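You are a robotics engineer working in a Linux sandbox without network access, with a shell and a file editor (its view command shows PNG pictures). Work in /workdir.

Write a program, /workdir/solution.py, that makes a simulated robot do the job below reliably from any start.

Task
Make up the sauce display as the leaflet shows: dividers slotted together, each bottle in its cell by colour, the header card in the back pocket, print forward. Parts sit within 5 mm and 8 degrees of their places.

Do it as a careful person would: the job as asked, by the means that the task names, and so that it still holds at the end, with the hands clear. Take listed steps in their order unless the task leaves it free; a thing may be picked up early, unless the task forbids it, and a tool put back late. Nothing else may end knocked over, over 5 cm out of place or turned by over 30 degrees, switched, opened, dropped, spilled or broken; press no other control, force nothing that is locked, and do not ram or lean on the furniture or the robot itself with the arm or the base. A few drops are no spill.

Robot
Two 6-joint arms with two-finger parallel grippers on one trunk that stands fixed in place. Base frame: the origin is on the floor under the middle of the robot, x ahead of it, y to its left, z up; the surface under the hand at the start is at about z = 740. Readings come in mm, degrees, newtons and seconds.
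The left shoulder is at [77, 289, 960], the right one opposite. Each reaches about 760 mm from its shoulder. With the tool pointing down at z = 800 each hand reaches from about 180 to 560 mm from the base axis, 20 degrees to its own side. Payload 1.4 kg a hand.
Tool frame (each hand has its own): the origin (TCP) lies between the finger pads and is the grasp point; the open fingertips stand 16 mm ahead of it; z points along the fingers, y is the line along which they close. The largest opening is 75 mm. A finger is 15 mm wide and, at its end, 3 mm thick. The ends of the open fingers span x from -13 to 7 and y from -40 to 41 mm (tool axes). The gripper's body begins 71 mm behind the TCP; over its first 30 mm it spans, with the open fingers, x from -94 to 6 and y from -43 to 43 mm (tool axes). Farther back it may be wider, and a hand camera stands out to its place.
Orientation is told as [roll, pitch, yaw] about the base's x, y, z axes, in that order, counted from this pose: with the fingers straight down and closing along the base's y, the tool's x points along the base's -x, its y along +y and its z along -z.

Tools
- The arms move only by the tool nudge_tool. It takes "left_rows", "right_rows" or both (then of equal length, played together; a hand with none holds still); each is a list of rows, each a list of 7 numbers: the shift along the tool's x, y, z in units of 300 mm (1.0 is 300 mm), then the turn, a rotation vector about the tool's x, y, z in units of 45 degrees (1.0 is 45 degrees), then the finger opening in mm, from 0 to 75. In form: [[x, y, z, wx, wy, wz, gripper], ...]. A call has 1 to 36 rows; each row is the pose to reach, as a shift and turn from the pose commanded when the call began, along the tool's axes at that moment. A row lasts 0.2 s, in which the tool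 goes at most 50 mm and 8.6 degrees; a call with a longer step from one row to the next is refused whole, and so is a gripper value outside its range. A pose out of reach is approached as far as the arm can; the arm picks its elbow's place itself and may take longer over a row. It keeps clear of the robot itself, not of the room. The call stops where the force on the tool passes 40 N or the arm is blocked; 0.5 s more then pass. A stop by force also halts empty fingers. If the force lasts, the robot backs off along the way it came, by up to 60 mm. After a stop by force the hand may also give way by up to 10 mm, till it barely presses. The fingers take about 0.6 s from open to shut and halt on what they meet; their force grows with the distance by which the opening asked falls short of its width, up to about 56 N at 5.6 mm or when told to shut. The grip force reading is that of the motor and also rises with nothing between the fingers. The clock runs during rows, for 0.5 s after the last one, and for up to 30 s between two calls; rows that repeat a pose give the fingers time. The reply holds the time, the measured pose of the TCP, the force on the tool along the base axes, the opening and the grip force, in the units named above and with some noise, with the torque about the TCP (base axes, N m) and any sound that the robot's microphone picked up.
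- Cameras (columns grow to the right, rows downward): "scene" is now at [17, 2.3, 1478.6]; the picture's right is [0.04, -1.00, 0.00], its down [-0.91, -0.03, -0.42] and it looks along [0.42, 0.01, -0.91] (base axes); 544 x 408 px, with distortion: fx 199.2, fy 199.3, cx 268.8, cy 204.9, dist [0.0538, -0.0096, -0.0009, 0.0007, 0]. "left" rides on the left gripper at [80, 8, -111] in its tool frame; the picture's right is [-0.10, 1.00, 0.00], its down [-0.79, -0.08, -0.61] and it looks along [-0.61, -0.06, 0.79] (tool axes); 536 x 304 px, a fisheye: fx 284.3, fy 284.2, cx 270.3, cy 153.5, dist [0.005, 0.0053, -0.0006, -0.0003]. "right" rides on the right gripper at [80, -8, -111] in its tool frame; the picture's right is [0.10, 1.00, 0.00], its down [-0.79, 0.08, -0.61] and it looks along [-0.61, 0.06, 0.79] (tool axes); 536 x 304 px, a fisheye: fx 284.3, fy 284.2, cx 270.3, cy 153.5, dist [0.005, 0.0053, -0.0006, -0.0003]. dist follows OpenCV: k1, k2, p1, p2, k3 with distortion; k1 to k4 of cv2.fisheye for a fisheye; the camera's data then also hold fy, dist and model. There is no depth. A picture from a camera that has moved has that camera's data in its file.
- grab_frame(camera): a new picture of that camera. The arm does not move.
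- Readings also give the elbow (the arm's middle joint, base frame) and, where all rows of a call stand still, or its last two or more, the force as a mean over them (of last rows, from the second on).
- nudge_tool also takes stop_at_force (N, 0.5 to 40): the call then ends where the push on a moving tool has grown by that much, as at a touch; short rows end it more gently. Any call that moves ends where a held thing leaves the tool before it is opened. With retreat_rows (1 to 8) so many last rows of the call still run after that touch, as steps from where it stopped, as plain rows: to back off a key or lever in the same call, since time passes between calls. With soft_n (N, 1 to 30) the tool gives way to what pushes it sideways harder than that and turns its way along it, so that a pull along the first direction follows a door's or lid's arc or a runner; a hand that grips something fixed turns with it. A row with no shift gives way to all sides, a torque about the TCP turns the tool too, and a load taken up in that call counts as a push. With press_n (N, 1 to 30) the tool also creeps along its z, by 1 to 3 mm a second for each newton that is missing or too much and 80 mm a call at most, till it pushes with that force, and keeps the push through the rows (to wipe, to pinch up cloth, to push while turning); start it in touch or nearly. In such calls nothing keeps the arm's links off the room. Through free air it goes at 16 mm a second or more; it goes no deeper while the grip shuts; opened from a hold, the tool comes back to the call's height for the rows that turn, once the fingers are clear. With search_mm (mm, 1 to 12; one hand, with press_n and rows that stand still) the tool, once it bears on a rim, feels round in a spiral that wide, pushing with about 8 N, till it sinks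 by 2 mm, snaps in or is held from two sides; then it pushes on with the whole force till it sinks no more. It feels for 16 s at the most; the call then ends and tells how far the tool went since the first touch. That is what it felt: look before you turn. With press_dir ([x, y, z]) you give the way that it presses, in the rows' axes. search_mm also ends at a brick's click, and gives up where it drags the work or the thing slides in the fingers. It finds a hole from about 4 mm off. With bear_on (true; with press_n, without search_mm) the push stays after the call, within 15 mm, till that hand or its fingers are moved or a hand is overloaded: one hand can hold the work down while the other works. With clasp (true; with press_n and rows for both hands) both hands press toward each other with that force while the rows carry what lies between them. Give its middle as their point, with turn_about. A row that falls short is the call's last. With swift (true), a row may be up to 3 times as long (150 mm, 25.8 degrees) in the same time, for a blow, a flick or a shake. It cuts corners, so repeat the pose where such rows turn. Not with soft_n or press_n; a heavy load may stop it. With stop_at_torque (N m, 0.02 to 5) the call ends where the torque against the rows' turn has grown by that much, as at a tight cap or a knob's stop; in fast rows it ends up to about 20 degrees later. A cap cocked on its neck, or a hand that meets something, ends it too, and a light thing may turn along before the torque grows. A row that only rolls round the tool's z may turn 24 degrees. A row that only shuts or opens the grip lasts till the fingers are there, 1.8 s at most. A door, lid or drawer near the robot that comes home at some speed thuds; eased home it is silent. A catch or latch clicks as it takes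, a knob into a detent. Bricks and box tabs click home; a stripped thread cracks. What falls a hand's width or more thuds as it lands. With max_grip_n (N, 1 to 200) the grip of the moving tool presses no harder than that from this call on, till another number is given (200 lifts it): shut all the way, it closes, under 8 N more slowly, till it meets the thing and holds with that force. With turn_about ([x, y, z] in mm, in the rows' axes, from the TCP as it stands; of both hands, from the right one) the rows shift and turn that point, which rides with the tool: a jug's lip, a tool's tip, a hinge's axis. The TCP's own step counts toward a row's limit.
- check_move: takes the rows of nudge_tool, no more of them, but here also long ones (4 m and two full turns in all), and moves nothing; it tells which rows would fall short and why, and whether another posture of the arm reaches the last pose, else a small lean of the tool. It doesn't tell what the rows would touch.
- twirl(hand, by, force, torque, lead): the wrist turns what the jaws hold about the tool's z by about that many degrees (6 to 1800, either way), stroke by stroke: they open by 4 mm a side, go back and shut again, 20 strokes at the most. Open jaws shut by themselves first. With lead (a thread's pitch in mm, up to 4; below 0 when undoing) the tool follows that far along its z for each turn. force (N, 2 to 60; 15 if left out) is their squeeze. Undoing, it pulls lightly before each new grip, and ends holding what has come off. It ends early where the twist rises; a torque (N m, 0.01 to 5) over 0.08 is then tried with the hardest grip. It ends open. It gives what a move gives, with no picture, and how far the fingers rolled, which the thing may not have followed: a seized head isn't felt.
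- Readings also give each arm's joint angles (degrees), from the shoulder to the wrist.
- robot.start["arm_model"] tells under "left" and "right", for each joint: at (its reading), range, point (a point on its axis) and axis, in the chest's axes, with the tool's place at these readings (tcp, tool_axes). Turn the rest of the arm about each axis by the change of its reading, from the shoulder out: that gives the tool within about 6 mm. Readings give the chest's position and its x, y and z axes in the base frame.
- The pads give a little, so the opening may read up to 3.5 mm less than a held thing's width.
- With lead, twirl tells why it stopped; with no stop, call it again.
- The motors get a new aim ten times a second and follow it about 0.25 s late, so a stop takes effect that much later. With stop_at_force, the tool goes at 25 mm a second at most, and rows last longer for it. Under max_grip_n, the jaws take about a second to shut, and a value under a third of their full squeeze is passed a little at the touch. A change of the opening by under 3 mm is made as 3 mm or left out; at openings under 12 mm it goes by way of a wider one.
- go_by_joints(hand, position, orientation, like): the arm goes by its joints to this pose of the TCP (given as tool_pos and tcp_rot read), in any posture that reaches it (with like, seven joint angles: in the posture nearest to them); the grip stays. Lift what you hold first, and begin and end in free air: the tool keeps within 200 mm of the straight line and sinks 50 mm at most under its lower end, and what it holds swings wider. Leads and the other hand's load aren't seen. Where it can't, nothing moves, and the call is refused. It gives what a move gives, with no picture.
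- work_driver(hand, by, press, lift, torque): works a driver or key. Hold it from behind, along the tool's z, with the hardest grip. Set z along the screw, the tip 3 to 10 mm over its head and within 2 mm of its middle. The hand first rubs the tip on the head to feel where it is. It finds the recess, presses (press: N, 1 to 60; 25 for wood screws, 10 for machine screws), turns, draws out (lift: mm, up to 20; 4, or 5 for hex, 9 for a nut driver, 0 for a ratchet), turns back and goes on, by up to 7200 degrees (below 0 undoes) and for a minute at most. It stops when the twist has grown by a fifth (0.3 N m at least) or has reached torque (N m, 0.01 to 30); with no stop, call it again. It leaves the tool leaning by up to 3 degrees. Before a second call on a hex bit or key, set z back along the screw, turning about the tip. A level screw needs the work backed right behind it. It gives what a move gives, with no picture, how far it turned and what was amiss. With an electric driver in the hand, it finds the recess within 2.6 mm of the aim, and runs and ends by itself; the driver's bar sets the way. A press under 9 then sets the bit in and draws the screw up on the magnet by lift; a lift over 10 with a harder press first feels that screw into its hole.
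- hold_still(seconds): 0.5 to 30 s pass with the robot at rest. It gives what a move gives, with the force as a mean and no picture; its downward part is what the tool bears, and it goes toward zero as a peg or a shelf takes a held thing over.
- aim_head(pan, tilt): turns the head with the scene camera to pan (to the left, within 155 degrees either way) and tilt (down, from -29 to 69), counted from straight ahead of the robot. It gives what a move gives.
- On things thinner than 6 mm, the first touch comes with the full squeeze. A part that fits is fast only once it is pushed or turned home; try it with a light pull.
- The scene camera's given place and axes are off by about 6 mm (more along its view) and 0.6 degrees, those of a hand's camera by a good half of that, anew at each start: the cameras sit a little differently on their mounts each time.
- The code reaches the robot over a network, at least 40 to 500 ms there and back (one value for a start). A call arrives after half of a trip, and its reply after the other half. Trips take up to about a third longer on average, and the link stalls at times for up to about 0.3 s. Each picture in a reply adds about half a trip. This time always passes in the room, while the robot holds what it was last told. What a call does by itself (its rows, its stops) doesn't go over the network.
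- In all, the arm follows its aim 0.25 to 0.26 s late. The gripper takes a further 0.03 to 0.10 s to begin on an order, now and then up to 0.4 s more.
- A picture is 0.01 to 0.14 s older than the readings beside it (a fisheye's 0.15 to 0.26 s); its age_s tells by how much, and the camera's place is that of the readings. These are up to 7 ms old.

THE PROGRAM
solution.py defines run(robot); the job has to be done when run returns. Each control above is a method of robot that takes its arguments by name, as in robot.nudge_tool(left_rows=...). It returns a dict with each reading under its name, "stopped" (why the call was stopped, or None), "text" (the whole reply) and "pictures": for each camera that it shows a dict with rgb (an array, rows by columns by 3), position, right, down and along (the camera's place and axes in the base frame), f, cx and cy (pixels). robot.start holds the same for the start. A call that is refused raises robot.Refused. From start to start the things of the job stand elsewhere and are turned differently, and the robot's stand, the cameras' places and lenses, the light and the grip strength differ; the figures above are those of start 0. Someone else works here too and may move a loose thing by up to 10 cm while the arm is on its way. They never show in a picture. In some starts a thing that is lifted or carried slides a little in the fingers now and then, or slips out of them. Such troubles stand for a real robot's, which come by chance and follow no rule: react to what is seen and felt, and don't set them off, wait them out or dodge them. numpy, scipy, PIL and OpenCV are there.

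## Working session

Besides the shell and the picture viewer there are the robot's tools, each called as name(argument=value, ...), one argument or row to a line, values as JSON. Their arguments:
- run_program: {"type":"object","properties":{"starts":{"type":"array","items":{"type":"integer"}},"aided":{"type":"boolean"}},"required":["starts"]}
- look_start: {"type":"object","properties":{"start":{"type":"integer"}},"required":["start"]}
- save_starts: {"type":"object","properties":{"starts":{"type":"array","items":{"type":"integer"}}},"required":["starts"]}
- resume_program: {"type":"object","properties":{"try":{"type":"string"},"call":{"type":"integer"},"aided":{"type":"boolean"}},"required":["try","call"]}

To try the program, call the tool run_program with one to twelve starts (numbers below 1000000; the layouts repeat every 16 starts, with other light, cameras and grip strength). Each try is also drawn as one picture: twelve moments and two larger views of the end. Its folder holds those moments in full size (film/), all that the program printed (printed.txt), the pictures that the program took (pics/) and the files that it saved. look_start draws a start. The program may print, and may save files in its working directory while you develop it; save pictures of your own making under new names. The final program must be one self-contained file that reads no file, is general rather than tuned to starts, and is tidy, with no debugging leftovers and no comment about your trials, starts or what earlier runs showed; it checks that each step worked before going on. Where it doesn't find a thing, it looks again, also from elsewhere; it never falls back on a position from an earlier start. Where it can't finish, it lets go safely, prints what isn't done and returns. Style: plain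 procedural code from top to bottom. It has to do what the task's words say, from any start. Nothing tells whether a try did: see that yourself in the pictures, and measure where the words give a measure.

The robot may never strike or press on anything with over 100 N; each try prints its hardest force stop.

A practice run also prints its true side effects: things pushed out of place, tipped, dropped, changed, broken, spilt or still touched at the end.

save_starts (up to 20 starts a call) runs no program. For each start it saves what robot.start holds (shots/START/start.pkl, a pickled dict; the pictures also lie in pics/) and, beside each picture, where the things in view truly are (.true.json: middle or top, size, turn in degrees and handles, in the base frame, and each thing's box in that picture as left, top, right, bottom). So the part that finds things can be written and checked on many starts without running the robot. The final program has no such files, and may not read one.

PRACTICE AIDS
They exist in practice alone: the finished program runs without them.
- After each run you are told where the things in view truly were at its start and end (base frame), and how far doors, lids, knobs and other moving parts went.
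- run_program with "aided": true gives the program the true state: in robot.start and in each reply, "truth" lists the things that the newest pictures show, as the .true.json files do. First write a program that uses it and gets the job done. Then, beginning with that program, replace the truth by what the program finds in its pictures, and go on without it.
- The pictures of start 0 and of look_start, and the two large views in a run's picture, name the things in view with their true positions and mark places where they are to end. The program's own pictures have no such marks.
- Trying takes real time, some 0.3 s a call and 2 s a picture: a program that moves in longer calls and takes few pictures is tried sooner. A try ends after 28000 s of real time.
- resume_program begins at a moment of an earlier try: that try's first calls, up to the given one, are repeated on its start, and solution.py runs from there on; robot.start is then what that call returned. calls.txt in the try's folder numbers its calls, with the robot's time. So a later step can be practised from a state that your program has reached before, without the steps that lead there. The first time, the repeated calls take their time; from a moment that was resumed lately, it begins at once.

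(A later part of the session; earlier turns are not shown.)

```bash
cd /workdir; cat src/c_vision.py src/e_look.py
```

```text
# ---------------------------------------------------------------- matching pictures with the model

FAR = 1e4                       # the depth of a ray that meets nothing


def distort(picture, x, y):
    k1, k2, p1, p2, k3 = picture["dist"]
    r2 = x * x + y * y
    gain = 1 + r2 * (k1 + r2 * (k2 + r2 * k3))
    return x * gain + 2 * p1 * x * y + p2 * (r2 + 2 * x * x), y * gain + p1 * (r2 + 2 * y * y) + 2 * p2 * x * y


def fisheye_gain(picture, angle):
    return 1 + sum(k * angle ** (2 * i + 2) for i, k in enumerate(picture["dist"]))


def project(picture, camera, points):
    """Pixels of bench points; far outside the picture for those that the lens can't see."""
    x, y, z = np.moveaxis((points - camera[:3, 3]) @ camera[:3, :3], -1, 0)
    radius = np.hypot(x, y) + 1e-9
    angle = np.arctan2(radius, z)
    if picture["model"] == "fisheye":
        scale = angle * fisheye_gain(picture, angle) / radius
        x, y = x * scale, y * scale
    else:
        x, y = distort(picture, x / np.maximum(z, 1), y / np.maximum(z, 1))
    pixels = np.stack([picture["f"] * x + picture["cx"], picture["fy"] * y + picture["cy"]], -1)
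    return np.where(angle[..., None] < 1.1, pixels, -1000.0)


def rays(picture, camera, pixels):
    u, v = (pixels[..., 0] - picture["cx"]) / picture["f"], (pixels[..., 1] - picture["cy"]) / picture["fy"]
    if picture["model"] == "fisheye":
        angle = radius = np.hypot(u, v) + 1e-9
        for _ in range(3):
            angle = radius / fisheye_gain(picture, angle)
        ways = np.stack([u * np.sin(angle) / radius, v * np.sin(angle) / radius, np.cos(angle)], -1)
    else:
        x, y = u, v
        for _ in range(6):
            xd, yd = distort(picture, x, y)
            x, y = x + u - xd, y + v - yd
        ways = np.stack([x, y, np.ones_like(x)], -1)
    return (ways / norm(ways, axis=-1, keepdims=True)) @ camera[:3, :3].T


def in_picture(picture, pixels, border=3):
    height, width = picture["rgb"].shape[:2]
    return ((pixels > border) & (pixels < np.array([width, height]) - 1 - border)).all(-1)


def cast(solids, eye, ways):
    """Distance to, and colour of, the first solid along each ray."""
    shape, ways = ways.shape[:-1], ways.reshape(-1, 3)
    depth, colour = np.full(len(ways), FAR), np.full((len(ways), 3), np.nan)
    for solid in solids:
        to = solid["middle"] - eye
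        room = to @ to - solid["radius"] ** 2
        near = np.flatnonzero(ways @ to > np.sqrt(room)) if room > 0 else np.arange(len(ways))
        if not len(near):
            continue
        slope = solid["normals"] @ ways[near].T + 1e-12
        reach = (solid["offsets"] - solid["normals"] @ eye)[:, None] / slope
        entries = np.where(slope < 0, reach, -1e9)
        entry = entries.max(0)
        hit = (entry > 0) & (entry < np.where(slope > 0, reach, 1e9).min(0)) & (entry < depth[near])
        depth[near[hit]] = entry[hit]
        colour[near[hit]] = solid["colours"][entries[:, hit].argmax(0)]
    return depth.reshape(shape), colour.reshape(*shape, 3)


def in_sight(solids, camera, points, slack=1.0):
    ways = points - camera[:3, 3]
    distance = norm(ways, axis=-1)
    return cast(solids, camera[:3, 3], ways / distance[..., None])[0] > distance - slack


def pixel_flow(picture, camera, points, pivot):
    """How the pixels of points move with each part of a small step about the pivot."""
    moves = [np.broadcast_to(e, points.shape) for e in np.eye(3)] + [np.radians(np.cross(e, points - pivot)) for e in np.eye(3)]
    pixels = project(picture, camera, points)
    return np.stack([(project(picture, camera, points + 0.01 * m) - pixels) * 100 for m in moves], -1).clip(-200, 200)


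def hues(rgb):
    """How blue, how red and how warm each pixel is, from 0 to 1."""
    r, g, b = np.moveaxis(rgb.astype(np.float32), -1, 0)
    return np.stack([((b - r) / (b + r + 25) - 0.15) * 5, ((r - g) / (r + g + 15) - 0.35) * 6,
                     ((r - b) / (r + b + 25) - 0.15) * 5], -1).clip(0, 1)


def fit_areas(picture, camera, others, body, pivot, cover, blurs=(6, 6, 4, 4, 2.5, 2.5, 1.5, 1.5), cell=4):
    """Rough fit: the step about the pivot that lays the body's blurred colour areas over the picture's."""
    height, width = (n // cell for n in picture["rgb"].shape[:2])
    seen = cv2.resize(hues(picture["rgb"]), (width, height), interpolation=cv2.INTER_AREA)
    ways = rays(picture, camera, np.dstack(np.meshgrid(np.arange(width), np.arange(height))) * cell + (cell - 1) / 2)
    behind, backdrop = cast(others, camera[:3, 3], ways)
    step, prior = np.zeros(6), inv(cover)
    for blur in blurs:
        depth, colour = cast(placed(body, motion(step, pivot)), camera[:3, 3], ways)
        mine = depth < behind
        colour = np.where(mine[..., None], colour, backdrop)
        known = np.isfinite(colour[..., 0]).astype(np.float32)
        weight = cv2.GaussianBlur(known, (0, 0), blur)[..., None] + 1e-3
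        model, real = (cv2.GaussianBlur(a * known[..., None], (0, 0), blur) / weight for a in (hues(np.nan_to_num(colour)), seen))
        slope = np.stack(np.gradient((model + real) / 2, cell, axis=(1, 0)), -1)
        use = mine & (known > 0) & (np.abs(slope).sum((2, 3)) > 0.002)
        flow = pixel_flow(picture, camera, camera[:3, 3] + ways[use] * depth[use, None], pivot + step[:3])
        jacobian, miss = (slope[use] @ flow).reshape(-1, 6), (model - real)[use].ravel()
        weighted = jacobian.T / (1 + (miss / 0.5) ** 2) / (0.4 * blur) ** 2
        step += np.linalg.solve(weighted @ jacobian + prior, weighted @ miss - prior @ step)
    return step


def match_edges(picture, camera, solids, points, tangents, reach, any_colour):
    """For each edge point in sight: its index, its normal in the picture, and the likeness of the
    model's colour profile to the picture's at half-pixel steps along that normal. With any_colour, a
    profile of the right shape counts too, as for a glossy bottle or a board in front of the leaflet."""
    pixels = project(picture, camera, points)
    index = np.flatnonzero(in_picture(picture, pixels))
    index = index[in_sight(solids, camera, points[index], 0.7)]
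    along = project(picture, camera, points[index] + 0.1 * tangents[index]) - pixels[index]
    along /= norm(along, axis=1, keepdims=True) + 1e-12
    across = along[:, ::-1] * (-1, 1)

    def profile(offsets):
        depth, colour = cast(solids, camera[:3, 3], rays(picture, camera, pixels[index, None] + across[:, None] * offsets[:, None]))
        return np.where(depth[..., None] < FAR, colour, PAINTS["backdrop"][0] if any_colour else np.nan)

    keep = np.abs(np.diff(profile(np.array([-0.12, 0.12])), axis=1)).sum((1, 2)) > 30
    index, along, across = index[keep], along[keep], across[keep]
    model = profile(np.arange(-4.75, 5, 0.5))
    keep = np.isfinite(model).all((1, 2))
    index, along, across = index[keep], along[keep], across[keep]
    if not len(index):
        return index, across, np.zeros((0, 4 * reach + 1))
    model = np.diff(gaussian_filter1d(model[keep], 1.5, axis=1, mode="nearest"), axis=1)[:, 2:-2]
    offsets = np.arange(-3.75 - reach, 4 + reach, 0.5)
    line = pixels[index, None] + across[:, None] * offsets[:, None]
    image = picture["rgb"].astype(np.float32)
    real = sum(cv2.remap(image, (line + a * along[:, None]).astype(np.float32), None, cv2.INTER_LINEAR,
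                         borderMode=cv2.BORDER_REPLICATE) for a in (-1.5, 0, 1.5)) / 3
    real = np.lib.stride_tricks.sliding_window_view(np.diff(real, axis=1), model.shape[1], axis=1)
    likeness = np.einsum("ntc,nsct->ns", model, real)
    if any_colour:
        main = model[np.arange(len(model)), norm(model, axis=2).argmax(1)]
        shape = np.einsum("ntc,nc->nt", model, main) / (norm(main, axis=1, keepdims=True) + 1e-6)
        likeness = np.maximum(likeness, 0.85 * norm(np.einsum("nt,nsct->nsc", shape, real), axis=2))
    return index, across, likeness / np.sqrt(((model ** 2).sum((1, 2))[:, None] + 1) * ((real ** 2).sum((2, 3)) + 60))


def best_offsets(likeness, reach):
    """Offset in pixels and height of each line's best match, near ones first."""
    offsets = np.arange(-reach, reach + 0.1, 0.5)
    best = (likeness - 0.15 * (offsets / reach) ** 2).argmax(1).clip(1, len(offsets) - 2)
    a, b, c = (likeness[np.arange(len(best)), best + k] for k in (-1, 0, 1))
    return offsets[best] + ((a - c) / (2 * np.minimum(a - 2 * b + c, -1e-6))).clip(-1, 1) / 2, b


def fit_edges(picture, camera, others, body, pivot, cover, step=np.zeros(6), reaches=(5, 3, 2), any_colour=False):
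    """Fine fit: the body's step about the pivot, the information that the picture holds about it,
    how many edge points should be in sight, and the share of them that were found."""
    prior = inv(cover)
    for reach in reaches:
        solids = placed(body, motion(step, pivot))
        points, tangents = edge_points(solids), np.vstack([solid["tangents"] for solid in solids])
        index, across, likeness = match_edges(picture, camera, others + solids, points, tangents, reach, any_colour)
        offsets, height = best_offsets(likeness, reach)
        jacobian = np.einsum("na,nab->nb", across, pixel_flow(picture, camera, points[index], pivot + step[:3]))
        more = np.zeros(6)
        for scale in np.geomspace(reach / 1.5, max(0.6, reach / 6), 6):
            weight = ((height - 0.5) * 3).clip(0, 1) / (1 + ((offsets - jacobian @ more) / scale) ** 2) ** 2
            weighted = jacobian.T * weight / (2 * scale) ** 2
            more = np.linalg.solve(weighted @ jacobian + prior, weighted @ offsets - prior @ step)
        step = step + more
    found = (height > 0.6) & (np.abs(offsets - jacobian @ more) < 1)
    return SimpleNamespace(step=step, info=weighted @ jacobian, count=len(index), share=found.sum() / max(len(index), 1))


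def fit(picture, camera, others, body, pivot, cover, enough, any_colour=False):
    """The fine fit; if it finds too small a share of the edges, once more after a rough fit."""
    best = fit_edges(picture, camera, others, body, pivot, cover, any_colour=any_colour)
    if best.share < enough and best.count:
        step = fit_areas(picture, camera, others, body, pivot, cover)
        best = max(best, fit_edges(picture, camera, others, body, pivot, cover, step, (8, 5, 3, 2), any_colour), key=lambda f: f.share)
    return best


def given_camera(picture):
    """The camera's pose in the base frame, as the robot reads it."""
    pose = shift(*picture["position"])
    pose[:3, :3] = Rotation.from_matrix(np.array([picture["right"], picture["down"], picture["along"]]).T).as_matrix()
    return pose


# ---------------------------------------------------------------- looking

def new_part(kind, pose):
    return SimpleNamespace(kind=kind, pose=pose, settled=True, confirmed=False, done=False)


def is_bottle(part):
    return part.kind in LEAFLET_ROW


def in_tray(pose):
    return abs(pose[0, 3]) < 60 and abs(pose[1, 3]) < 120


def solids_of(parts):
    return [solid for part in parts for solid in placed(SHAPES[part.kind], part.pose)]


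def all_but(job, *parts):
    return [other for other in job.parts if not any(other is part for part in parts)]


def hand_masks(job, looking=None):
    """The grippers, as things that hide what lies behind them."""
    return [solid for arm in job.arms.values()
            for solid in placed(gripper(arm.gap, "unknown", 1 if arm is looking else 4), tool_pose(job, arm))]


def landmarks(job):
    """The solids whose places are known well enough to place a camera by, and the other parts' solids."""
    marks = [part for part in job.parts if not is_bottle(part) and part.settled]
    return BENCH + STATION + solids_of(marks), solids_of(all_but(job, *marks))


def grab(job, camera):
    return job.robot.grab_frame(camera=camera)["pictures"][camera]


def place_hand(job, arm, picture):
    """Learns from a picture of the hand's camera where the hand truly is, and gives that view."""
    tool = tool_pose(job, arm)
    marks, rest = landmarks(job)
    found = fit(picture, tool @ arm.mount, rest + hand_masks(job, arm), marks, tool[:3, 3], tool_doubt(job, arm), 0.7)
    sure = found.count >= 40 and found.share > 0.55
    if sure:
        learn(job, arm, inv(motion(found.step, tool[:3, 3])) @ tool, found.info)
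    return SimpleNamespace(picture=picture, camera=tool_pose(job, arm) @ arm.mount, arm=arm, sure=sure)


def look(job, arm):
    return place_hand(job, arm, grab(job, arm.hand))


def pivot_of(part):
    return apply(part.pose, (0, 0, HEIGHTS[part.kind] / 2))


def fit_part(job, view, part, cover):
    """Moves the part to where the view shows it, trusting it least along the line of sight.
    Gives the fit, with whether it is sure and the covariance that remains."""
    others = BENCH + STATION + solids_of(all_but(job, part)) + hand_masks(job, view.arm)
    found = fit(view.picture, view.camera, others, solids_of([part]), pivot_of(part), cover, 0.7, True)
    found.sure, found.cover = found.count >= 15 and found.share > 0.45, cover
    if found.sure:
        sight = np.r_[pivot_of(part) - view.camera[:3, 3], 0, 0, 0]
        trust = inv(np.eye(6) + found.info @ (spread([0.3, 0.3, 0.3, 0.15, 0.15, 0.15]) + np.outer(sight, sight) * 0.012 ** 2))
        found.cover = inv(inv(cover) + trust @ found.info)
        part.pose = motion(found.cover @ trust @ (inv(cover) + found.info) @ found.step, pivot_of(part)) @ part.pose
    return found


def locate(job, views, part, guesses):
    """Fits the part to all the views, from one guess (a pose and its covariance) after the other, until little
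    speaks against one. True if it was seen; if not, it stays where it was thought to be."""
    bar, best, seen = 0, part.pose, False
    for part.pose, cover in guesses:
        fits = []
        for view in sorted(views, key=lambda view: not view.sure):
            fits.append(fit_part(job, view, part, fits[-1].cover if fits else cover))
        share = (sum(f.share * f.count for f in fits) + 3) / (sum(f.count for f in fits) + 4)
        if any(f.sure for f in fits) and share > bar:
            best, seen = part.pose, True
        if share > 0.7:
            break
        bar = max(bar, share + 0.08, 0.6)
    part.pose = best
    return seen


def fit_mount(arm, picture, cover):
    """Corrects the camera's place on the gripper from the outline of the fingers; gives the covariance that remains."""
    picture = dict(picture, rgb=np.repeat(picture["rgb"].max(2, keepdims=True), 3, 2).clip(0, 130))
    backdrop = [block((-3000, 3000), (-3000, 3000), (150, 160), "backdrop"), block((-210, -200), (-3000, 3000), (-3000, 3000), "backdrop")]
    pivot = arm.mount[:3, 3]
    found = fit_edges(picture, arm.mount, backdrop, gripper(arm.gap), pivot, cover, reaches=(18, 14, 8, 4, 2))
    if found.share < 0.6:
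        return cover
    arm.mount = inv(motion(found.step, pivot)) @ arm.mount
    return inv(inv(cover) + found.info)


def pixel_grid(picture):
    height, width = picture["rgb"].shape[:2]
    return np.dstack(np.meshgrid(np.arange(width), np.arange(height))).astype(float)


def sample(image, pixels):
    """The image's values at an n by m array of pixels, zero outside."""
    return cv2.remap(image, pixels.astype(np.float32), None, cv2.INTER_LINEAR)


def search_station(job, picture):
    """Tries the station's colour pattern all over the bench: the best guess of job.base."""
    camera, middle = shift(z=-BENCH_Z) @ given_camera(picture), shift(500)
    ways = rays(picture, camera, pixel_grid(picture)[::4, ::4].reshape(-1, 2))
    depth, colours = cast(placed(landmarks(job)[0], middle), camera[:3, 3], ways)
    points = camera[:3, 3] + ways * depth[:, None] - middle[:3, 3]
    near = (np.abs(points) < (200, 220, 200)).all(1)
    points, pattern = points[near], hues(colours[near]) - hues(colours[near]).mean(0)
    seen = cv2.GaussianBlur(hues(picture["rgb"]), (0, 0), 2)
    spots = np.array([(x, y, 0) for x in range(300, 750, 15) for y in range(-300, 301, 15)])
    yaws = range(-30, 31, 10)
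    scores = np.array([np.einsum("snc,nc->s", sample(seen, project(picture, camera, spots[:, None] + apply(turn("z", yaw), points))), pattern)
                       for yaw in yaws])
    yaw, spot = np.unravel_index(scores.argmax(), scores.shape)
    return inv(shift(*spots[spot]) @ shift(z=BENCH_Z) @ turn("z", yaws[yaw]))


def place_scene_camera(job, picture):
    """The head camera's pose from the station in its picture, or None."""
    camera = job.base @ given_camera(picture)
    marks, rest = landmarks(job)
    back = lever(-camera[:3, 3])
    cover = back @ spread([6, 6, 9, 0.6, 0.6, 0.6], camera) @ back.T + spread([15, 15, 3, 0.1, 0.1, 4])
    step = fit_areas(picture, camera, rest, marks, np.zeros(3), cover, (3, 3, 2, 2, 1.2, 1.2), 2)
    found = fit_edges(picture, camera, rest + hand_masks(job), marks, np.zeros(3), cover, step, (3, 2, 2))
    return inv(motion(found.step, np.zeros(3))) @ camera if found.share > 0.5 else None


def sauce_colours(rgb):
    """How well each pixel goes with a red, a green and a yellow bottle, from 0 to 1."""
    hue, saturation, value = cv2.split(cv2.cvtColor(np.nan_to_num(rgb).astype(np.float32) / 255, cv2.COLOR_RGB2HSV))
    hue = (hue + 60) % 360 - 60
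    bands = {"red": (-25, 16, 0.45), "green": (68, 150, 0.4), "yellow": (32, 64, 0.47)}
    return {colour: (np.minimum(hue - low, high - hue) / 6 + 0.5).clip(0, 1) * ((saturation - full) * 8 + 0.5).clip(0, 1)
            * ((value - 0.1) * 10).clip(0, 1) for colour, (low, high, full) in bands.items()}


def find_bottles(job, picture, camera, wanted):
    """Tries the top of a bottle all over the bench, and gives the best fits, of each colour as many as wanted."""
    spots = np.array([(x, y, 0.0) for x in range(-280, 320, 5) for y in range(-520, 521, 5) if abs(x) > 70 or abs(y) > 150])
    across = np.cross(spots - camera[:3, 3], (0, 0, 1))
    across /= norm(across, axis=1, keepdims=True)
    inside = [(0, 108), (-7, 106), (7, 106), (0, 95), (0, 82), (-10, 72), (10, 72), (-14, 64), (14, 64), (0, 68)]
    outside = [(-21, 108), (21, 108), (-29, 70), (29, 70), (0, 143)]
    aside, height = np.array(inside + outside, float).T
    points = spots[:, None] + across[:, None] * aside[:, None] + np.outer(height, (0, 0, 1))
    pixels, distance = project(picture, camera, points), norm(points - camera[:3, 3], axis=-1)
    signs = np.r_[np.ones(len(inside)), np.full(len(outside), -0.8)]
    seen = {colour: sample(image, pixels) for colour, image in sauce_colours(picture["rgb"]).items()}
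    ways, solids = rays(picture, camera, pixel_grid(picture)), STATION + solids_of(job.parts)
    usable, found = {colour: in_picture(picture, pixels) * 1.0 for colour in seen}, []
    while len(found) < sum(wanted.values()):
        depth, colours = cast(solids, camera[:3, 3], ways)
        clear = sample(depth.astype(np.float32), pixels) > distance
        if found:
            colours[depth < FAR] = PAINTS[found[-1].kind][0]
        for colour, alike in sauce_colours(colours).items():
            usable[colour] *= clear * (1 - sample(cv2.dilate(alike, np.ones((3, 3))), pixels))
        scores = {colour: (seen[colour] * usable[colour]) @ signs / (usable[colour] @ (signs > 0) + 2) for colour in seen}
        colour = max((c for c in scores if sum(part.kind == c for part in found) < wanted[c]), key=lambda c: scores[c].max())
        if scores[colour].max() < 0.5:
            break
        best = spots[scores[colour].argmax()]
        near = norm(spots - best, axis=1)
        spot = np.average(spots, 0, (near < 20) * (scores[colour] - scores[colour].max() + 0.1).clip(0))
        others = BENCH + LEAFLET + STATION + solids_of(job.parts + found) + hand_masks(job)
        exact = fit_edges(picture, camera, others, placed(SHAPES[colour], shift(*spot)), spot, spread([8, 8, 0.01, 0.01, 0.01, 0.01]), reaches=(2, 2, 2), any_colour=True)
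        if exact.share > 0.25:
            found.append(new_part(colour, shift(*spot + exact.step[:3])))
            solids = solids_of(found[-1:])
        for weights in usable.values():
            weights[near < (38 if exact.share > 0.25 else 15)] = 0
    return found
```

```bash
cd /workdir; cat src/d_arm.py src/f_move.py src/g_station.py
```

```text
# ---------------------------------------------------------------- where the arms are

LINKS = [(shift(), "z"), (shift(20), "y"), (shift(z=264), "y"), (shift(245, 0, 60), "y"), (shift(74), "z"), (shift(), "x")]
FLANGE = shift(166.3, 0, -44) @ turn("y", 90)
UPPER_ARM, FOREARM, FOREARM_ANGLE = 264.0, np.hypot(245, 60), np.degrees(np.arctan2(245, 60))
# The left arm's range; swung farther inward, its forearm would meet the trunk.
LIMITS = np.array([(-68, 120), (-88, 118), (13 - FOREARM_ANGLE, 154 - FOREARM_ANGLE), (-88, 88), (-88, 88), (-118, 118)])

# How large the errors of an arm may be: of the base's place, of the tool's place on the wrist, of each
# joint's zero, its sag under load, its play under load, its scale, and a remainder that holds only nearby.
ERROR_SIZES = np.r_[10, 10, 6, 0.2, 0.2, 0.8, 2, 2, 2, 0.5, 0.5, 0.5,
                    [2.0] * 6, [0.7] * 6, [0.15] * 6, [0.3] * 6, 0.1, 0.08, 0.08, 0.12, 0.12, 0.12]


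def shoulder(hand):
    return shift(60, 300 * SIDE[hand], 960)


def link_frames(hand, joints):
    """The frame of each joint and then the tool's, in the base frame."""
    frames = [shoulder(hand)]
    for (offset, axis), angle in zip(LINKS, joints):
        frames.append(frames[-1] @ offset @ turn(axis, angle))
    return np.array(frames[1:] + [frames[-1] @ FLANGE])


def joints_for(hand, tool):
    """The joint angles for a tool pose in the base frame. Out of reach, the elbow is all but straight."""
    wrist = inv(shoulder(hand)) @ tool @ inv(FLANGE)
    swing = np.degrees(np.arctan2(wrist[1, 3], wrist[0, 3]))
    wrist = turn("z", -swing) @ wrist
    pitch, yaw = np.arctan2(-wrist[2, 0], wrist[0, 0]), np.arcsin(wrist[1, 0].clip(-1, 1))
    roll = np.arctan2(-wrist[1, 2], wrist[1, 1])
    out, up = wrist[0, 3] - 20 - 74 * np.cos(pitch), wrist[2, 3] + 74 * np.sin(pitch)
    bend = np.arccos(np.clip((out ** 2 + up ** 2 - UPPER_ARM ** 2 - FOREARM ** 2) / (2 * UPPER_ARM * FOREARM), -1, 0.997))
    lean = np.degrees(np.arctan2(out, up) - np.arctan2(FOREARM * np.sin(bend), UPPER_ARM + FOREARM * np.cos(bend)))
    elbow = np.degrees(bend) - FOREARM_ANGLE
    return np.array([swing, lean, elbow, np.degrees(pitch) - lean - elbow, np.degrees(yaw), np.degrees(roll)])


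def joint_room(hand, joints):
    joints = joints * (SIDE[hand], 1, 1, 1, 1, 1)
    return np.minimum(joints - LIMITS[:, 0], LIMITS[:, 1] - joints)


def within_reach(hand, tool):
    """The tool pose itself, or the nearest one that the joints allow."""
    joints = joints_for(hand, tool)
    joints[3:] = joints[3:].clip(LIMITS[3:, 0] + 0.5, LIMITS[3:, 1] - 0.5)
    return link_frames(hand, joints)[-1]


def error_basis(job, arm, joints):
    """The tool pose that these joint readings stand for, and how each error displaces it."""
    frames = job.base @ link_frames(arm.hand, joints)
    tool, origins = frames[-1], frames[:6, :3, 3]
    axes = frames[np.arange(6), :3, [2, 1, 1, 1, 2, 0]]
    by_joint = np.vstack([np.radians(np.cross(axes, tool[:3, 3] - origins)).T, axes.T])
    weights = ((apply(tool, (-44, 0, -100)), 0.8, 6), (origins[3], 0.9, 3), (origins[2], 1.2, 2))
    load = sum(mass * (np.arange(6) < borne) * np.cross(at - origins, axes)[:, 2] for at, mass, borne in weights) / 100
    gains = (1, load, np.tanh(load / 0.05), np.radians(joints), 1)
    return tool, np.hstack([lever(tool[:3, 3]), np.kron(np.eye(2), tool[:3, :3])] + [by_joint * gain for gain in gains])


def tool_pose(job, arm, joints=None):
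    """Where the tool truly is, now or at the given joint readings."""
    tool, basis = error_basis(job, arm, arm.joints if joints is None else joints)
    return displaced(tool, basis @ arm.errors)


def tool_doubt(job, arm):
    basis = error_basis(job, arm, arm.joints)[1]
    return basis @ arm.cover @ basis.T


def reading_for(job, arm, goal):
    """What the tool pose will read when the tool is truly at the goal."""
    reading = inv(job.base) @ goal
    for _ in range(3):
        basis = error_basis(job, arm, joints_for(arm.hand, reading))[1]
        reading = inv(job.base) @ displaced(goal, -basis @ arm.errors)
    return reading


def joints_at(job, arm, goal):
    return joints_for(arm.hand, reading_for(job, arm, goal))


def learn(job, arm, seen, info):
    """Takes in that the best fit to a picture, which holds that much information, puts the tool at seen."""
    tool, basis = error_basis(job, arm, arm.joints)
    gain = arm.cover @ basis.T
    arm.errors = arm.errors + gain @ np.linalg.solve(basis @ gain, difference(tool, seen) - basis @ arm.errors)
    arm.cover = arm.cover - gain @ info @ np.linalg.solve(np.eye(6) + basis @ gain @ info, gain.T)
    arm.cover = (arm.cover + arm.cover.T) / 2
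    carry_load(job, arm)


def carry_load(job, arm):
    if arm.load:
        arm.load.pose = tool_pose(job, arm) @ arm.grip


def take_readings(job, reply):
    for hand, arm in job.arms.items():
        roll, pitch, yaw = reply[hand + "_tcp_rot"]
        arm.reading = shift(*reply[hand + "_tool_pos"]) @ turn("z", yaw) @ turn("y", pitch) @ turn("x", roll) @ DOWN
        arm.gap = reply[hand + "_finger_gap"]
        joints = joints_for(hand, arm.reading)
        kept = np.r_[np.ones(len(ERROR_SIZES) - 6), np.exp(-0.02 - np.abs(joints - arm.joints) / 10 - norm(joints - arm.joints) / 30)]
        arm.errors = arm.errors * kept
        arm.cover = arm.cover * np.outer(kept, kept) + np.diag((1 - kept ** 2) * ERROR_SIZES ** 2)
        arm.joints = joints
        carry_load(job, arm)


def new_arm(hand, lens):
    mount = shift(80, 8 * SIDE[hand], -111) @ turn("z", 90 + 5.6 * SIDE[hand]) @ turn("x", -37.8)
    return SimpleNamespace(hand=hand, lens=lens, mount=mount, joints=np.zeros(6), opening=75.0, load=None, grip=None,
                           errors=np.zeros(len(ERROR_SIZES)), cover=np.diag(ERROR_SIZES ** 2))


# ---------------------------------------------------------------- moving

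ROW_UNITS = np.repeat([300, 45], 3)
FOREARM_RADIUS = 55
HAND_BALLS = [(x, y, -84, 20) for x in (-76, -44, -12) for y in (-30, 0, 30)]
HAND_BALLS += [(-44, 0, -120, 34), (-44, 0, -166, 42), (20, 0, -125, 12), (50, 0, -122, 13)]


@cache
def hand_balls(opening):
    """Balls (x, y, z, radius) that cover a hand, in its tool frame."""
    tips = edge_points(gripper(opening))[::4]
    carriers = [(x, s * (opening / 2 + 12), -58, 14) for x in (-7, -35, -60) for s in (-1, 1)]
    return np.vstack([np.c_[tips, np.ones(len(tips))], carriers, HAND_BALLS])


def arm_balls(job, arm, joints, opening, loaded=True):
    """Balls that cover the forearm, the hand with its camera and what it holds, in the bench frame."""
    balls = np.vstack([hand_balls(round(opening)), [*apply(arm.mount, (0, 0, -11)), 18]])
    tool, (elbow, wrist) = tool_pose(job, arm, joints), (job.base @ link_frames(arm.hand, joints))[2:4, :3, 3]
    balls = np.vstack([np.c_[apply(tool, balls[:, :3]), balls[:, 3]], np.c_[np.linspace(elbow, wrist, 6), np.full(6, FOREARM_RADIUS)]])
    return np.vstack([balls, part_balls(arm.load.kind, tool @ arm.grip)]) if arm.load and loaded else balls


def part_balls(kind, pose):
    outline = apply(pose, edge_points(SHAPES[kind])[::5])
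    return np.c_[outline, np.ones(len(outline))]


def obstacles(job, arm, *ignored):
    """The solids and the other arm's balls, which this arm has to keep clear of."""
    other = job.arms[OTHER[arm.hand]]
    solids = BENCH + LEAFLET + STATION
    for part in all_but(job, arm.load, *ignored):
        margin = 5 if is_bottle(part) and not part.done else 0
        solids += [dict(solid, offsets=solid["offsets"] + margin, radius=solid["radius"] + margin) for solid in solids_of([part])]
    return SimpleNamespace(solids=solids, middles=np.array([s["middle"] for s in solids]), radii=np.array([s["radius"] for s in solids]),
                           balls=arm_balls(job, other, other.joints, other.opening, False), berth=10, elbow_room=job.elbow_room)


def clearance(balls, around):
    """The room that the balls have. The robot itself insists on more of it between a forearm and the other arm."""
    gaps = cdist(balls[:, :3], around.balls[:, :3]) - balls[:, 3:] - around.balls[:, 3] - around.berth
    least = min(40, (gaps - around.elbow_room * (np.maximum(balls[:, 3:], around.balls[:, 3]) == FOREARM_RADIUS)).min())
    near = cdist(around.middles, balls[:, :3]) - around.radii[:, None] - balls[:, 3] < least
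    for i in np.flatnonzero(near.any(1)):
        solid, some = around.solids[i], balls[near[i]]
        least = min(least, ((some[:, :3] @ solid["normals"].T - solid["offsets"]).max(1) - some[:, 3]).min())
    return least


def strain(job, arm, poses, opening, around):
    """How close the poses come to the joints' limits and to obstacles; infinite if one can't be taken."""
    postures = [joints_at(job, arm, pose) for pose in poses]
    rooms = np.array([joint_room(arm.hand, joints) for joints in postures])
    if rooms.min() < 2:
        return np.inf
    free = min(clearance(arm_balls(job, arm, joints, opening), around) for joints in postures)
    return np.exp(-rooms.min(0) / (8, 8, 14, 8, 14, 25)).sum() + 2 * np.exp(-free / 8) if free > 1 else np.inf


def play(job, moves, **options):
    """Sends arms through commanded poses. Each move is an arm and its poses."""
    for first in range(0, len(moves[0][1]), 36):
        batches = [(arm, [within_reach(arm.hand, aim) for aim in aims[first:first + 36]]) for arm, aims in moves]
        rows = {arm.hand + "_rows": [[*(difference(np.eye(4), inv(arm.aim) @ aim) / ROW_UNITS).tolist(), float(arm.opening)] for aim in aims]
                for arm, aims in batches}
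        try:
            reply = job.robot.nudge_tool(**rows, **options)
        except job.robot.Refused as refusal:
            raise Trouble(f"a move was refused: {refusal}")
        take_readings(job, reply)
        why = reply["stopped"] or ("out of reach" in reply["text"] and "out of reach")
        for arm, aims in batches:
            arm.aim = arm.reading if why else aims[-1]
        if why:
            job.elbow_room += 8 * ("meet the other arm" in reply["text"])
            raise Trouble(f"a move ended early: {why}")


def gently(count):
    """Shares of a way, row by row: a soft start, a soft end and a rest."""
    shares = np.arange(1, np.ceil(count) + 2) / (np.ceil(count) + 1)
    return np.r_[shares ** 2 * (3 - 2 * shares), 1]


def glide(job, steps, pace=20):
    """Moves the aim of each arm straight by its step."""
    shares = gently(max(max(norm(step[:3]) / pace, norm(step[3:]) / 4) for _, step in steps))
    play(job, [(arm, [displaced(arm.aim, step * share) for share in shares]) for arm, step in steps])


def step_to(job, arm, goal):
    """The step that takes the tool from where it is to the goal, and so makes up for the arm's lag."""
    return difference(arm.reading, reading_for(job, arm, goal))


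def ease(job, arm, goal):
    glide(job, [(arm, step_to(job, arm, goal))])


def rise_by(job, arm, height):
    """Goes straight up. The aim starts from where the arm is, and leads it by what friction takes."""
    glide(job, [(arm, difference(arm.aim, shift(z=height + 5) @ arm.reading))], 12)


def leg_length(arm, start, end):
    """The rows that a move by the joints needs."""
    tools = [link_frames(arm.hand, joints)[-1] for joints in np.linspace(start, end, 7)]
    steps = np.array([difference(a, b) for a, b in zip(tools, tools[1:])])
    return 6 * max(norm(steps[:, :3], axis=1).max() / 30, norm(steps[:, 3:], axis=1).max() / 5.2)


def detours(arm, joints):
    """The posture itself, and those with the tool drawn back, or raised and drawn in towards the shoulder."""
    tool, inward = link_frames(arm.hand, joints)[-1], turn("z", joints[0])[:3, 0] * -1
    others = [joints_for(arm.hand, shift(*(inward * back + (0, 0, rise))) @ tool)
              for rise in (0, 30, 70, 120, 180) for back in (0, 50, 130) if rise or back]
    others.append(joints_for(arm.hand, tool @ shift(z=-70)))
    return [joints] + [other for other in others if joint_room(arm.hand, other).min() > 2]


def find_route(job, arm, end):
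    """The shortest clear way to a posture by two detours at the most: a list of postures, or None."""
    around, opening = obstacles(job, arm), max(arm.gap, arm.opening)
    ends = [(tool_pose(job, arm, q)[:3, 3], clearance(arm_balls(job, arm, q, opening), around)) for q in (arm.joints, end)]

    @cache
    def clear(start, stop, margin):
        for joints in np.linspace(start, stop, int(2 * leg_length(arm, start, stop)) + 2):
            at = tool_pose(job, arm, joints)[:3, 3]
            needed = min(margin, *(free - 3 + margin * norm(at - spot) / 120 for spot, free in ends))
            if clearance(arm_balls(job, arm, joints, opening), around) < needed:
                return False
        return True

    routes = [np.array([arm.joints, a, b, end]) for a in detours(arm, arm.joints) for b in detours(arm, end)]
    routes.sort(key=lambda r: norm(np.diff(r, axis=0) * (2, 2, 2, 1, 1, 0.5), axis=1).sum())
    for margin, route in product((18, 8), routes):
        if all(clear(tuple(route[i]), tuple(route[i + 1]), margin) for i in (0, 2, 1)):
            return route
    return None


def follow(job, arm, route):
    for start, end in zip(route, route[1:]):
        if norm(end - start) > 0.1:
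            lag = difference(link_frames(arm.hand, start)[-1], arm.aim)
            rows = leg_length(arm, start, end) + norm(lag[:3]) / 20 + norm(lag[3:]) / 4
            aims = [displaced(link_frames(arm.hand, start + (end - start) * share)[-1], lag * (1 - share)) for share in gently(rows)]
            play(job, [(arm, aims)])


def travel(job, arm, end):
    route = find_route(job, arm, end)
    if route is None:
        raise Trouble(f"no clear way for the {arm.hand} arm")
    follow(job, arm, route)


def set_fingers(job, arm, opening, **options):
    arm.opening = opening
    play(job, [(arm, [arm.aim] * 2)], **options)


def parked(arm):
    """The posture that keeps the arm out of the head camera's view of the bench."""
    return joints_for(arm.hand, shift(200, 530 * SIDE[arm.hand], 1020) @ pointing(30 * SIDE[arm.hand], 10))


# ---------------------------------------------------------------- getting to know the station

def head_pictures(job):
    """The head camera's picture as it stands, then with the head turned this way and that."""
    yield grab(job, "scene")
    for pan, tilt in ((0, 55), (25, 50), (-25, 50)):
        take_readings(job, job.robot.aim_head(pan=pan, tilt=tilt))
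        yield grab(job, "scene")


def find_station(job):
    for picture in head_pictures(job):
        job.base = search_station(job, picture)
        camera = place_scene_camera(job, picture)
        if camera is not None:
            tray = given_camera(picture) @ inv(camera)
            job.base = inv(shift(*tray[:2, 3], BENCH_Z) @ turn("z", np.degrees(np.arctan2(tray[1, 0], tray[0, 0]))))
            return
    raise Trouble("the tray is not to be seen")


def free_arms(job):
    return [arm for arm in job.arms.values() if not arm.load]


def survey(job):
    """Parks the arms and finds the bottles that are still to go in."""
    for arm in job.arms.values():
        travel(job, arm, parked(arm))
    job.parts = [part for part in job.parts if not is_bottle(part) or part.settled and in_tray(part.pose)]
    left = {colour: 2 * LEAFLET_ROW.count(colour) - sum(part.kind == colour for part in job.parts) for colour in LEAFLET_ROW}
    best = []
    for picture in head_pictures(job):
        camera = place_scene_camera(job, picture)
        if camera is not None:
            best = max(best, find_bottles(job, picture, camera, left), key=len)
            if len(best) == sum(left.values()):
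                break
    job.parts += best


def viewpoint(arm, target, azimuth, distance, height, aside, tilt):
    """The tool pose whose camera has the target beside the fingers, seen along the azimuth."""
    side = SIDE[arm.hand]
    tool = pointing(-side * (azimuth - aside), tilt)
    eye = apply(shift(*target[:2]) @ turn("z", -side * azimuth), (-distance, 0, height))
    return shift(*(eye - (tool @ arm.mount)[:3, 3])) @ tool


def calibrate(job, arm):
    """Shows the hand's camera its fingers and the station, from several sides."""
    cover, sure = spread([2.2, 2.2, 4.2, 0.3, 0.3, 0.3], arm.mount), 0
    for opening, stance in ((75, (25, 240, 340, 0, 25)), (30, (50, 260, 290, 30, 35)), (55, (70, 250, 260, 0, 45)),
                            (75, (20, 230, 270, 25, 15)), (40, (35, 300, 220, 0, 60))):
        pose = viewpoint(arm, (0, 40 * SIDE[arm.hand]), *stance)
        if strain(job, arm, [pose], 75, obstacles(job, arm)) < 2:
            arm.opening = opening
            travel(job, arm, joints_at(job, arm, pose))
            picture = grab(job, arm.hand)
            cover = fit_mount(arm, picture, cover)
            sure += place_hand(job, arm, picture).sure
    travel(job, arm, parked(arm))
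    if sure < 2 or cover[1, 1] > 1.5:
        raise Trouble(f"the {arm.hand} hand's camera does not make out its fingers and the tray")


def in_view(job, arm, tool, opening, part, hiding):
    """The share of a part's outline that the arm's camera would see from this tool pose."""
    camera, points = tool @ arm.mount, edge_points(solids_of([part]))[::6]
    hiding = hiding + STATION + placed(gripper(opening), tool)
    return (in_picture(arm.lens, project(arm.lens, camera, points)) & in_sight(hiding, camera, points)).mean()


def viewpoints(job, arm, part, around, hiding):
    """The postures from which the arm's camera sees the part, the best first."""
    options = []
    for azimuth, distance, aside, height in product((20, 35, 50, 65, 80), (210, 250, 300, 360), (-35, 35), (90, 170)):
        pose = viewpoint(arm, part.pose[:3, 3], azimuth, distance, height + 0.6 * distance, aside, 30)
        cost = strain(job, arm, [pose], 75, around) + abs(azimuth - 60) / 60 + distance / 200 + height / 300
        if cost < np.inf:
            options.append((cost - 3 * in_view(job, arm, pose, 75, part, hiding), joints_at(job, arm, pose)))
    return [joints for _, joints in sorted(options, key=lambda option: option[0])]


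def look_round(job, part, guesses):
    """Looks for the part from several places, with whichever hand is free. True if it is near one of the guesses."""
    pose = guesses[0][0]
    for arm in sorted(free_arms(job), key=lambda arm: -SIDE[arm.hand] * pose[1, 3]):
        arm.opening = 75
        for joints in viewpoints(job, arm, new_part(part.kind, pose), obstacles(job, arm), solids_of(all_but(job, part)))[:7:6]:
            travel(job, arm, joints)
            if locate(job, [look(job, arm)], part, guesses):
                return True
        travel(job, arm, parked(arm))
    return False
```

```bash
cd /workdir; cat src/z_dev.py; cat ed.py tr.sh fin.py; ls; ls runs | tail -40
```

```text
# ================= development only =================
import pickle as _pk, time as _tm, os as _os, sys as _sys, traceback as _tb
np.set_printoptions(precision=1, suppress=True, linewidth=200)
_D = SimpleNamespace(log=[], n=0, truth=[], org=None, out=None, job=None, k=0, t0=_tm.time())
def _say(*a):
    print(f"[{_D.n}]", *a, file=_D.out, flush=True)
class _Bot:
    def __init__(s, robot):
        s.r = robot; s.start = robot.start; s.Refused = robot.Refused; s.note(robot.start)
    def note(s, r):
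        if r.get("truth"): _D.truth = r["truth"]
        for t in _D.truth:
            if t["name"] == "display tray" and _D.org is None: _D.tray = t
    def __getattr__(s, name):
        def call(**k):
            _D.n += 1
            r = getattr(s.r, name)(**k); s.note(r)
            _D.log.append((_D.n, name, k, {a: ({c: {d: e for d, e in p.items() if d != "rgb"} for c, p in b.items()} if a == "pictures" else b) for a, b in r.items()}))
            if name == "nudge_tool":
                h = "left" if "left_rows" in k else "right"
                extra = r["text"][:300] if r["stopped"] or "out of reach" in r["text"] else ""
                snd = [v for a, v in r.items() if "sound" in a or "hear" in a]
                _D.last = (h, r, extra, snd)
            return r
        return call
def _true(part):
    best = None
    for t in _D.truth:
        if t["name"].startswith(part.kind) and _D.org is not None:
            d = pivot_of(part) - (np.array(t["centre"]) - _D.org)
            if best is None or norm(d) < norm(best[0]): best = (d, t["tilt"], t["yaw"])
    return "" if best is None else f"est-true {best[0]} tilt {best[1]} yaw {best[2]}"
def _wrap(name, after=None, before=None):
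    f = globals()[name]
    def g(*a, **k):
        if before: before(*a, **k)
        r = f(*a, **k)
        if after: after(r, *a, **k)
        return r
    globals()[name] = g
def _fit(r, *a, **k): _D.fit = r
def _play(r, job, moves, **k):
  for arm, aims in moves:
    h, rep, extra, snd = _D.last; h = arm.hand
    _say(f"   {h[0].upper()} n{len(aims)} at {tool_pose(job, arm)[:3, 3]} lag {difference(arm.reading, arm.aim)} F{np.array(rep[h + '_wrist_force'])} gap {arm.gap} t{rep['clock']}", extra, *snd,
         *([f"foot {arm.load.pose[:3, 3]}"] if arm.load else []))
def _put(job, *a, **k):
    _D.job = job; _D.k += 1
    state = dict(vars(job)); state.pop("robot")
    for arm in job.arms.values(): arm.lens = dict(arm.lens, rgb=arm.lens["rgb"][..., :0])
    _pk.dump((state, _D.org, _D.n, _D.k), open(f"ck_{_D.k:02d}.pkl", "wb"))
    _say(f"===== ck {_D.k} {a[0]} real {_tm.time() - _D.t0:.0f}s")
def _station(r, job):
    for t in _D.truth:
        if t["name"] == "long divider": _D.org = np.array([t["centre"][0] + 130, t["centre"][1], 740.])
    _say("station", inv(job.base)[:3, 3], _D.org)
def _keep(job, view, part, *a, **k):
    _D.snaps.append((_D.n, {c: d for c, d in view.picture.items() if c != "rgb"}, int(view.picture["rgb"].sum()), view.camera, part.kind, part.pose.copy(),
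                     [(p.kind, p.pose.copy()) for p in all_but(job, part)], [(h.gap, tool_pose(job, h), h is view.arm) for h in job.arms.values()], a, _D.truth))
_D.snaps = []; _D.np = 0
_wrap("fit_part", before=_keep)
_wrap("fit", _fit); _wrap("play", _play); _wrap("do_step", before=_put); _wrap("find_station", _station)
_wrap("place_hand", lambda r, job, arm, p: _say(f"  look {arm.hand} n{_D.fit.count} sh{_D.fit.share:.2f} step {_D.fit.step}"))
_D.fits = []
_wrap("fit_part", lambda r, job, view, part, *a, **k: _D.fits.append(f"{view.arm.hand[0].upper() if view.arm else 'S'}{r.count}/{r.share:.2f}"))
def _loc(r, job, views, part, guesses):
    _say(f"  {'cell' if part.done else 'part'} {part.kind} {'' if r else 'NO'} {' '.join(_D.fits)} foot {part.pose[:3, 3]} up {np.degrees(part.pose[:2, 2])} yaw {np.degrees(np.arctan2(part.pose[1, 1], part.pose[0, 1])):.0f}", _true(part)); _D.fits.clear()
_wrap("locate", _loc)
_wrap("sight_load", lambda r, *a: r > 3 and _say(f"  slid {r:.1f}"))
_wrap("cell_offset", lambda r, *a: _say("  offset", r))
_wrap("survey", lambda r, job: _say("survey", *[f"{p.kind[0]}{p.pose[:2, 3].round()}" for p in job.parts if is_bottle(p) and not p.done]))
_wrap("carry_out", before=lambda job, p: _say(f"plan {p.part.kind} {p.arm.hand} cost {p.cost:.2f} hold {p.hold[:3, 3]} tilt {np.degrees(np.arccos(-p.hold[2, 2])):.0f} angle {p.angle} skew {p.skew} part {p.part.pose[:3, 3]} seat {p.seat[:3, 3]}"))
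_wrap("calibrate", lambda r, job, arm: _say("mount", difference(new_arm(arm.hand, 0).mount, arm.mount)))
_wrap("second_hand", lambda p, *a: _say(f"aid cost {p.cost:.2f} tilt {np.degrees(np.arccos(-p.hold[2, 2])):.0f} skew {p.skew}"))
for _n in ("watch", "take", "hand_over", "set_in", "lower", "let_go", "look_round", "put_back", "show_load", "withdraw"):
    _wrap(_n, before=lambda *a, _n=_n, **k: _say("--", _n))
def _photos(job):
    if not _D.truth: return
    for c in ("scene", "left", "right"): grab(job, c)
    _say("TRUTH", " ".join(f"{t['name'][0]}{(np.array(t['centre']) - _D.org).astype(int).tolist()}{'t%d' % t['tilt'] if t['tilt'] > 1 else ''}{'y%d' % t['yaw'] if t['name'] in SHAPES or t['tilt'] > 20 else ''}".replace(" ", "") for t in _D.truth if "bottle" in t["name"] or t["name"] in SHAPES))
_wrap("free_hands", before=_photos); _wrap("withdraw", lambda r, job: _photos(job))
_init = Trouble.__init__
def _trouble(s, *a):
    _init(s, *a); _say("TROUBLE", *a)
Trouble.__init__ = _trouble
def _lifts(job, *a):
    job.mishaps = 0; survey(job)
    for i in range(40):
        B = [p for p in job.parts if is_bottle(p)]; part = B[i // 2 % len(B)]
        try:
            plan = choose(job, [part], shift(*part.pose[:2, 3]))
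            if plan.cost == np.inf: continue
            job.plan = plan; arm = plan.arm
            if tool_pose(job, job.arms[OTHER[arm.hand]])[2, 3] < 250: travel(job, job.arms[OTHER[arm.hand]], parked(job.arms[OTHER[arm.hand]]))
            _say("plan lift", i, part.kind, part.pose[:2, 3]); take(job, plan)
            up = joints_for(arm.hand, shift(z=100) @ arm.reading)
            if joint_room(arm.hand, up).min() > 2: follow(job, arm, [arm.joints, up])
            put_back(job, arm)
        except Trouble:
            try: free_hands(job)
            except Trouble: free_hands(job)
            survey(job)
_run, _steps = run, leaflet_steps
def run(robot):
    global set_up, new_job, leaflet_steps, do_step
    _D.out = open("trace.txt", "w")
    bot = _Bot(robot)
    if _RESUME and robot.start.get("clock", 9) > 1:
        state, _D.org, _D.n, _D.k = _pk.loads(_RESUME[min(_RESUME, key=lambda c: min(norm(np.subtract(c, p)) for p in [q["position"] for q in robot.start["pictures"].values()] + [robot.start.get("left_tool_pos", 0)]))]); _D.k -= 1
        job = SimpleNamespace(robot=bot, **state)
        job.elbow_room = getattr(job, "elbow_room", 50)
        new_job, set_up, leaflet_steps = (lambda robot: job), (lambda job: 0), (lambda n=sum(p.done for p in job.parts): _steps()[n:])
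    if _ONLY == "LIFTS":
        do_step, leaflet_steps = _lifts, lambda: [("red", 0, 0)]
    elif _ONLY: leaflet_steps = lambda: eval(_ONLY, dict(S=_steps()))
    try:
        _run(bot)
    except Exception:
        _say(_tb.format_exc()); print(_tb.format_exc()[-150:])
    finally:
        _pk.dump((_D.snaps, _D.org), open("snaps.pkl", "wb"))
        _say(f"end real {_tm.time() - _D.t0:.0f}s")
        _pk.dump((_D.log, {a: b for a, b in robot.start.items() if a != "pictures"}), open("log.pkl", "wb"))
def sub(f,a,b,n=1):
    f='/workdir/src/'+[x for x in __import__('os').listdir('/workdir/src') if x.startswith(f)][0]
    s=open(f).read(); assert s.count(a)>=1,(f,a); open(f,'w').write(s.replace(a,b) if n==0 else s.replace(a,b,n))
def func(f,name,new):
    import re
    f='/workdir/src/'+[x for x in __import__('os').listdir('/workdir/src') if x.startswith(f)][0]
    s=open(f).read(); m=re.search(r'^def '+name+r'\(.*?(?=^\S|\Z)',s[s.index('def '+name+'('):].replace('def '+name+'(','def '+name+'(',1),re.S|re.M)
    i=s.index('\ndef '+name+'(')+1; m=re.search(r'\n\n\n(?=\S)|\n*\Z',s[i:]); j=i+m.start()
    open(f,'w').write(s[:i]+new.strip('\n')+s[j:] if new.strip() else s[:i]+s[j+3:])
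#!/bin/bash
# tr.sh RUN FROM TO : compact trace between call numbers;  tr.sh RUN : plans and troubles
d=$(ls -d runs/$1* | head -1)
if [ -z "$2" ]; then grep 'TROUBLE\|=====' $d/trace.txt | sed -E 's/ real.*//; s/===== //' | cut -c1-90 | tr '\n' ';'; echo; exit; fi
awk -v a=$2 -v b=$3 '{n=substr($1,2)+0} n>=a && n<=b' $d/trace.txt | grep -v '  look \|survey' | sed -E 's/ +/ /g; s/\[ /[/g; s/ t[0-9.]+ / /; s/ F\[[^]]*\]//; s/ at \[[^]]*\](.*foot)/\1/; s/(lag \[[^ ]+ [^ ]+ [^ ]+) [^]]*\]/\1]/; s/(short|long) divider|header card//; s/est-true/e/' | cut -c1-${W:-190}
# fin.py RUNPREFIX : end errors from the last truth
import pickle,sys,glob,numpy as np
ROW=("red","green","yellow","green","red"); P=47.45
def errors(d):
    L,st=pickle.load(open(d+'/log.pkl','rb')); org=None; 
    import re
    txt=open(d+'/trace.txt').read()
    ck=sorted(glob.glob(d+'/ck_*.pkl'))
    org=pickle.load(open(d+'/snaps.pkl','rb'))[1]+(0.3,0,0)
    T=[r['truth'] for n,name,k,r in L if name=='grab_frame' and k['camera']=='scene' and r.get('truth')][-1]
    places=[('long',0,0,44,90)]+[('short',0,P*k,44,0) for k in(-1.5,-.5,.5,1.5)]+[('header',51.2,0,102,90)]+[(ROW[i],x,(2-i)*P,66,None) for x in(P/2,-P/2) for i in range(5)]
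    out=[]
    for k,x,y,z,yaw in places:
        c=[t for t in T if t['name'].startswith(k)]
        if not c: out.append((k,np.full(3,99.),99,0)); continue
        t=min(c,key=lambda t:np.linalg.norm(t['centre']-org-(x,y,z))); e=t['centre']-org-(x,y,z)
        out.append((k,e,t['tilt'],0 if yaw is None else (t['yaw']-yaw+90)%180-90))
    return out
if __name__=='__main__':
  for pre in sys.argv[1:]:
    for d in sorted(glob.glob(f'runs/{pre}*')):
        try: E=errors(d)
        except Exception as e: print(d,repr(e)); continue
        n=np.array([np.linalg.norm(e[1]) for e in E])
        print(d[5:],'boards %.1f'%n[:6].max(),'yaw %d'%max(abs(e[3]) for e in E),'tilt %d'%max(e[2] for e in E),'bottles',' '.join('%.1f'%x for x in n[6:]))
ba.py
build.py
dev.py
e2.py
e3.py
e4.py
ed.py
events.py
fin.py
geo0.py
kin.py
lib0.py
model0.py
mont.py
pics
reach1.py
runs
shots
solution.py
src
start0
t1.py
t10.py
t11.py
t12.py
t13.py
t14.py
t15.py
t16.py
t17.py
t18.py
t19.py
t2.py
t20.py
t21.py
t22.py
t23.py
t24.py
t25.py
t26.py
t27.py
t28.py
t29.py
t3.py
t30.py
t31.py
t32.py
t33.py
t34.py
t35.py
t36.py
t37.py
t38.py
t39.py
t4.py
t40.py
t41.py
t42.py
t43.py
t44.py
t45.py
t46.py
t47.py
t48.py
t49.py
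t5.py
t50.py
t6.py
t7.py
t8.py
t9.py
tmp
tr.sh
up.py
vis0.py
016_start69
016_start70
016_start71
016_start72
016_start73
016_start78
016_start79
017_start65
018_start78
019_start81
019_start82
019_start83
019_start84
019_start86
019_start88
019_start89
019_start90
019_start91
019_start92
019_start94
019_start95
020_start100
020_start101
020_start102
020_start104
020_start105
020_start106
020_start110
020_start111
020_start96
020_start97
020_start98
020_start99
021_start104
021_start106
021_start110
021_start17
021_start70
021_start94
021_start97
```

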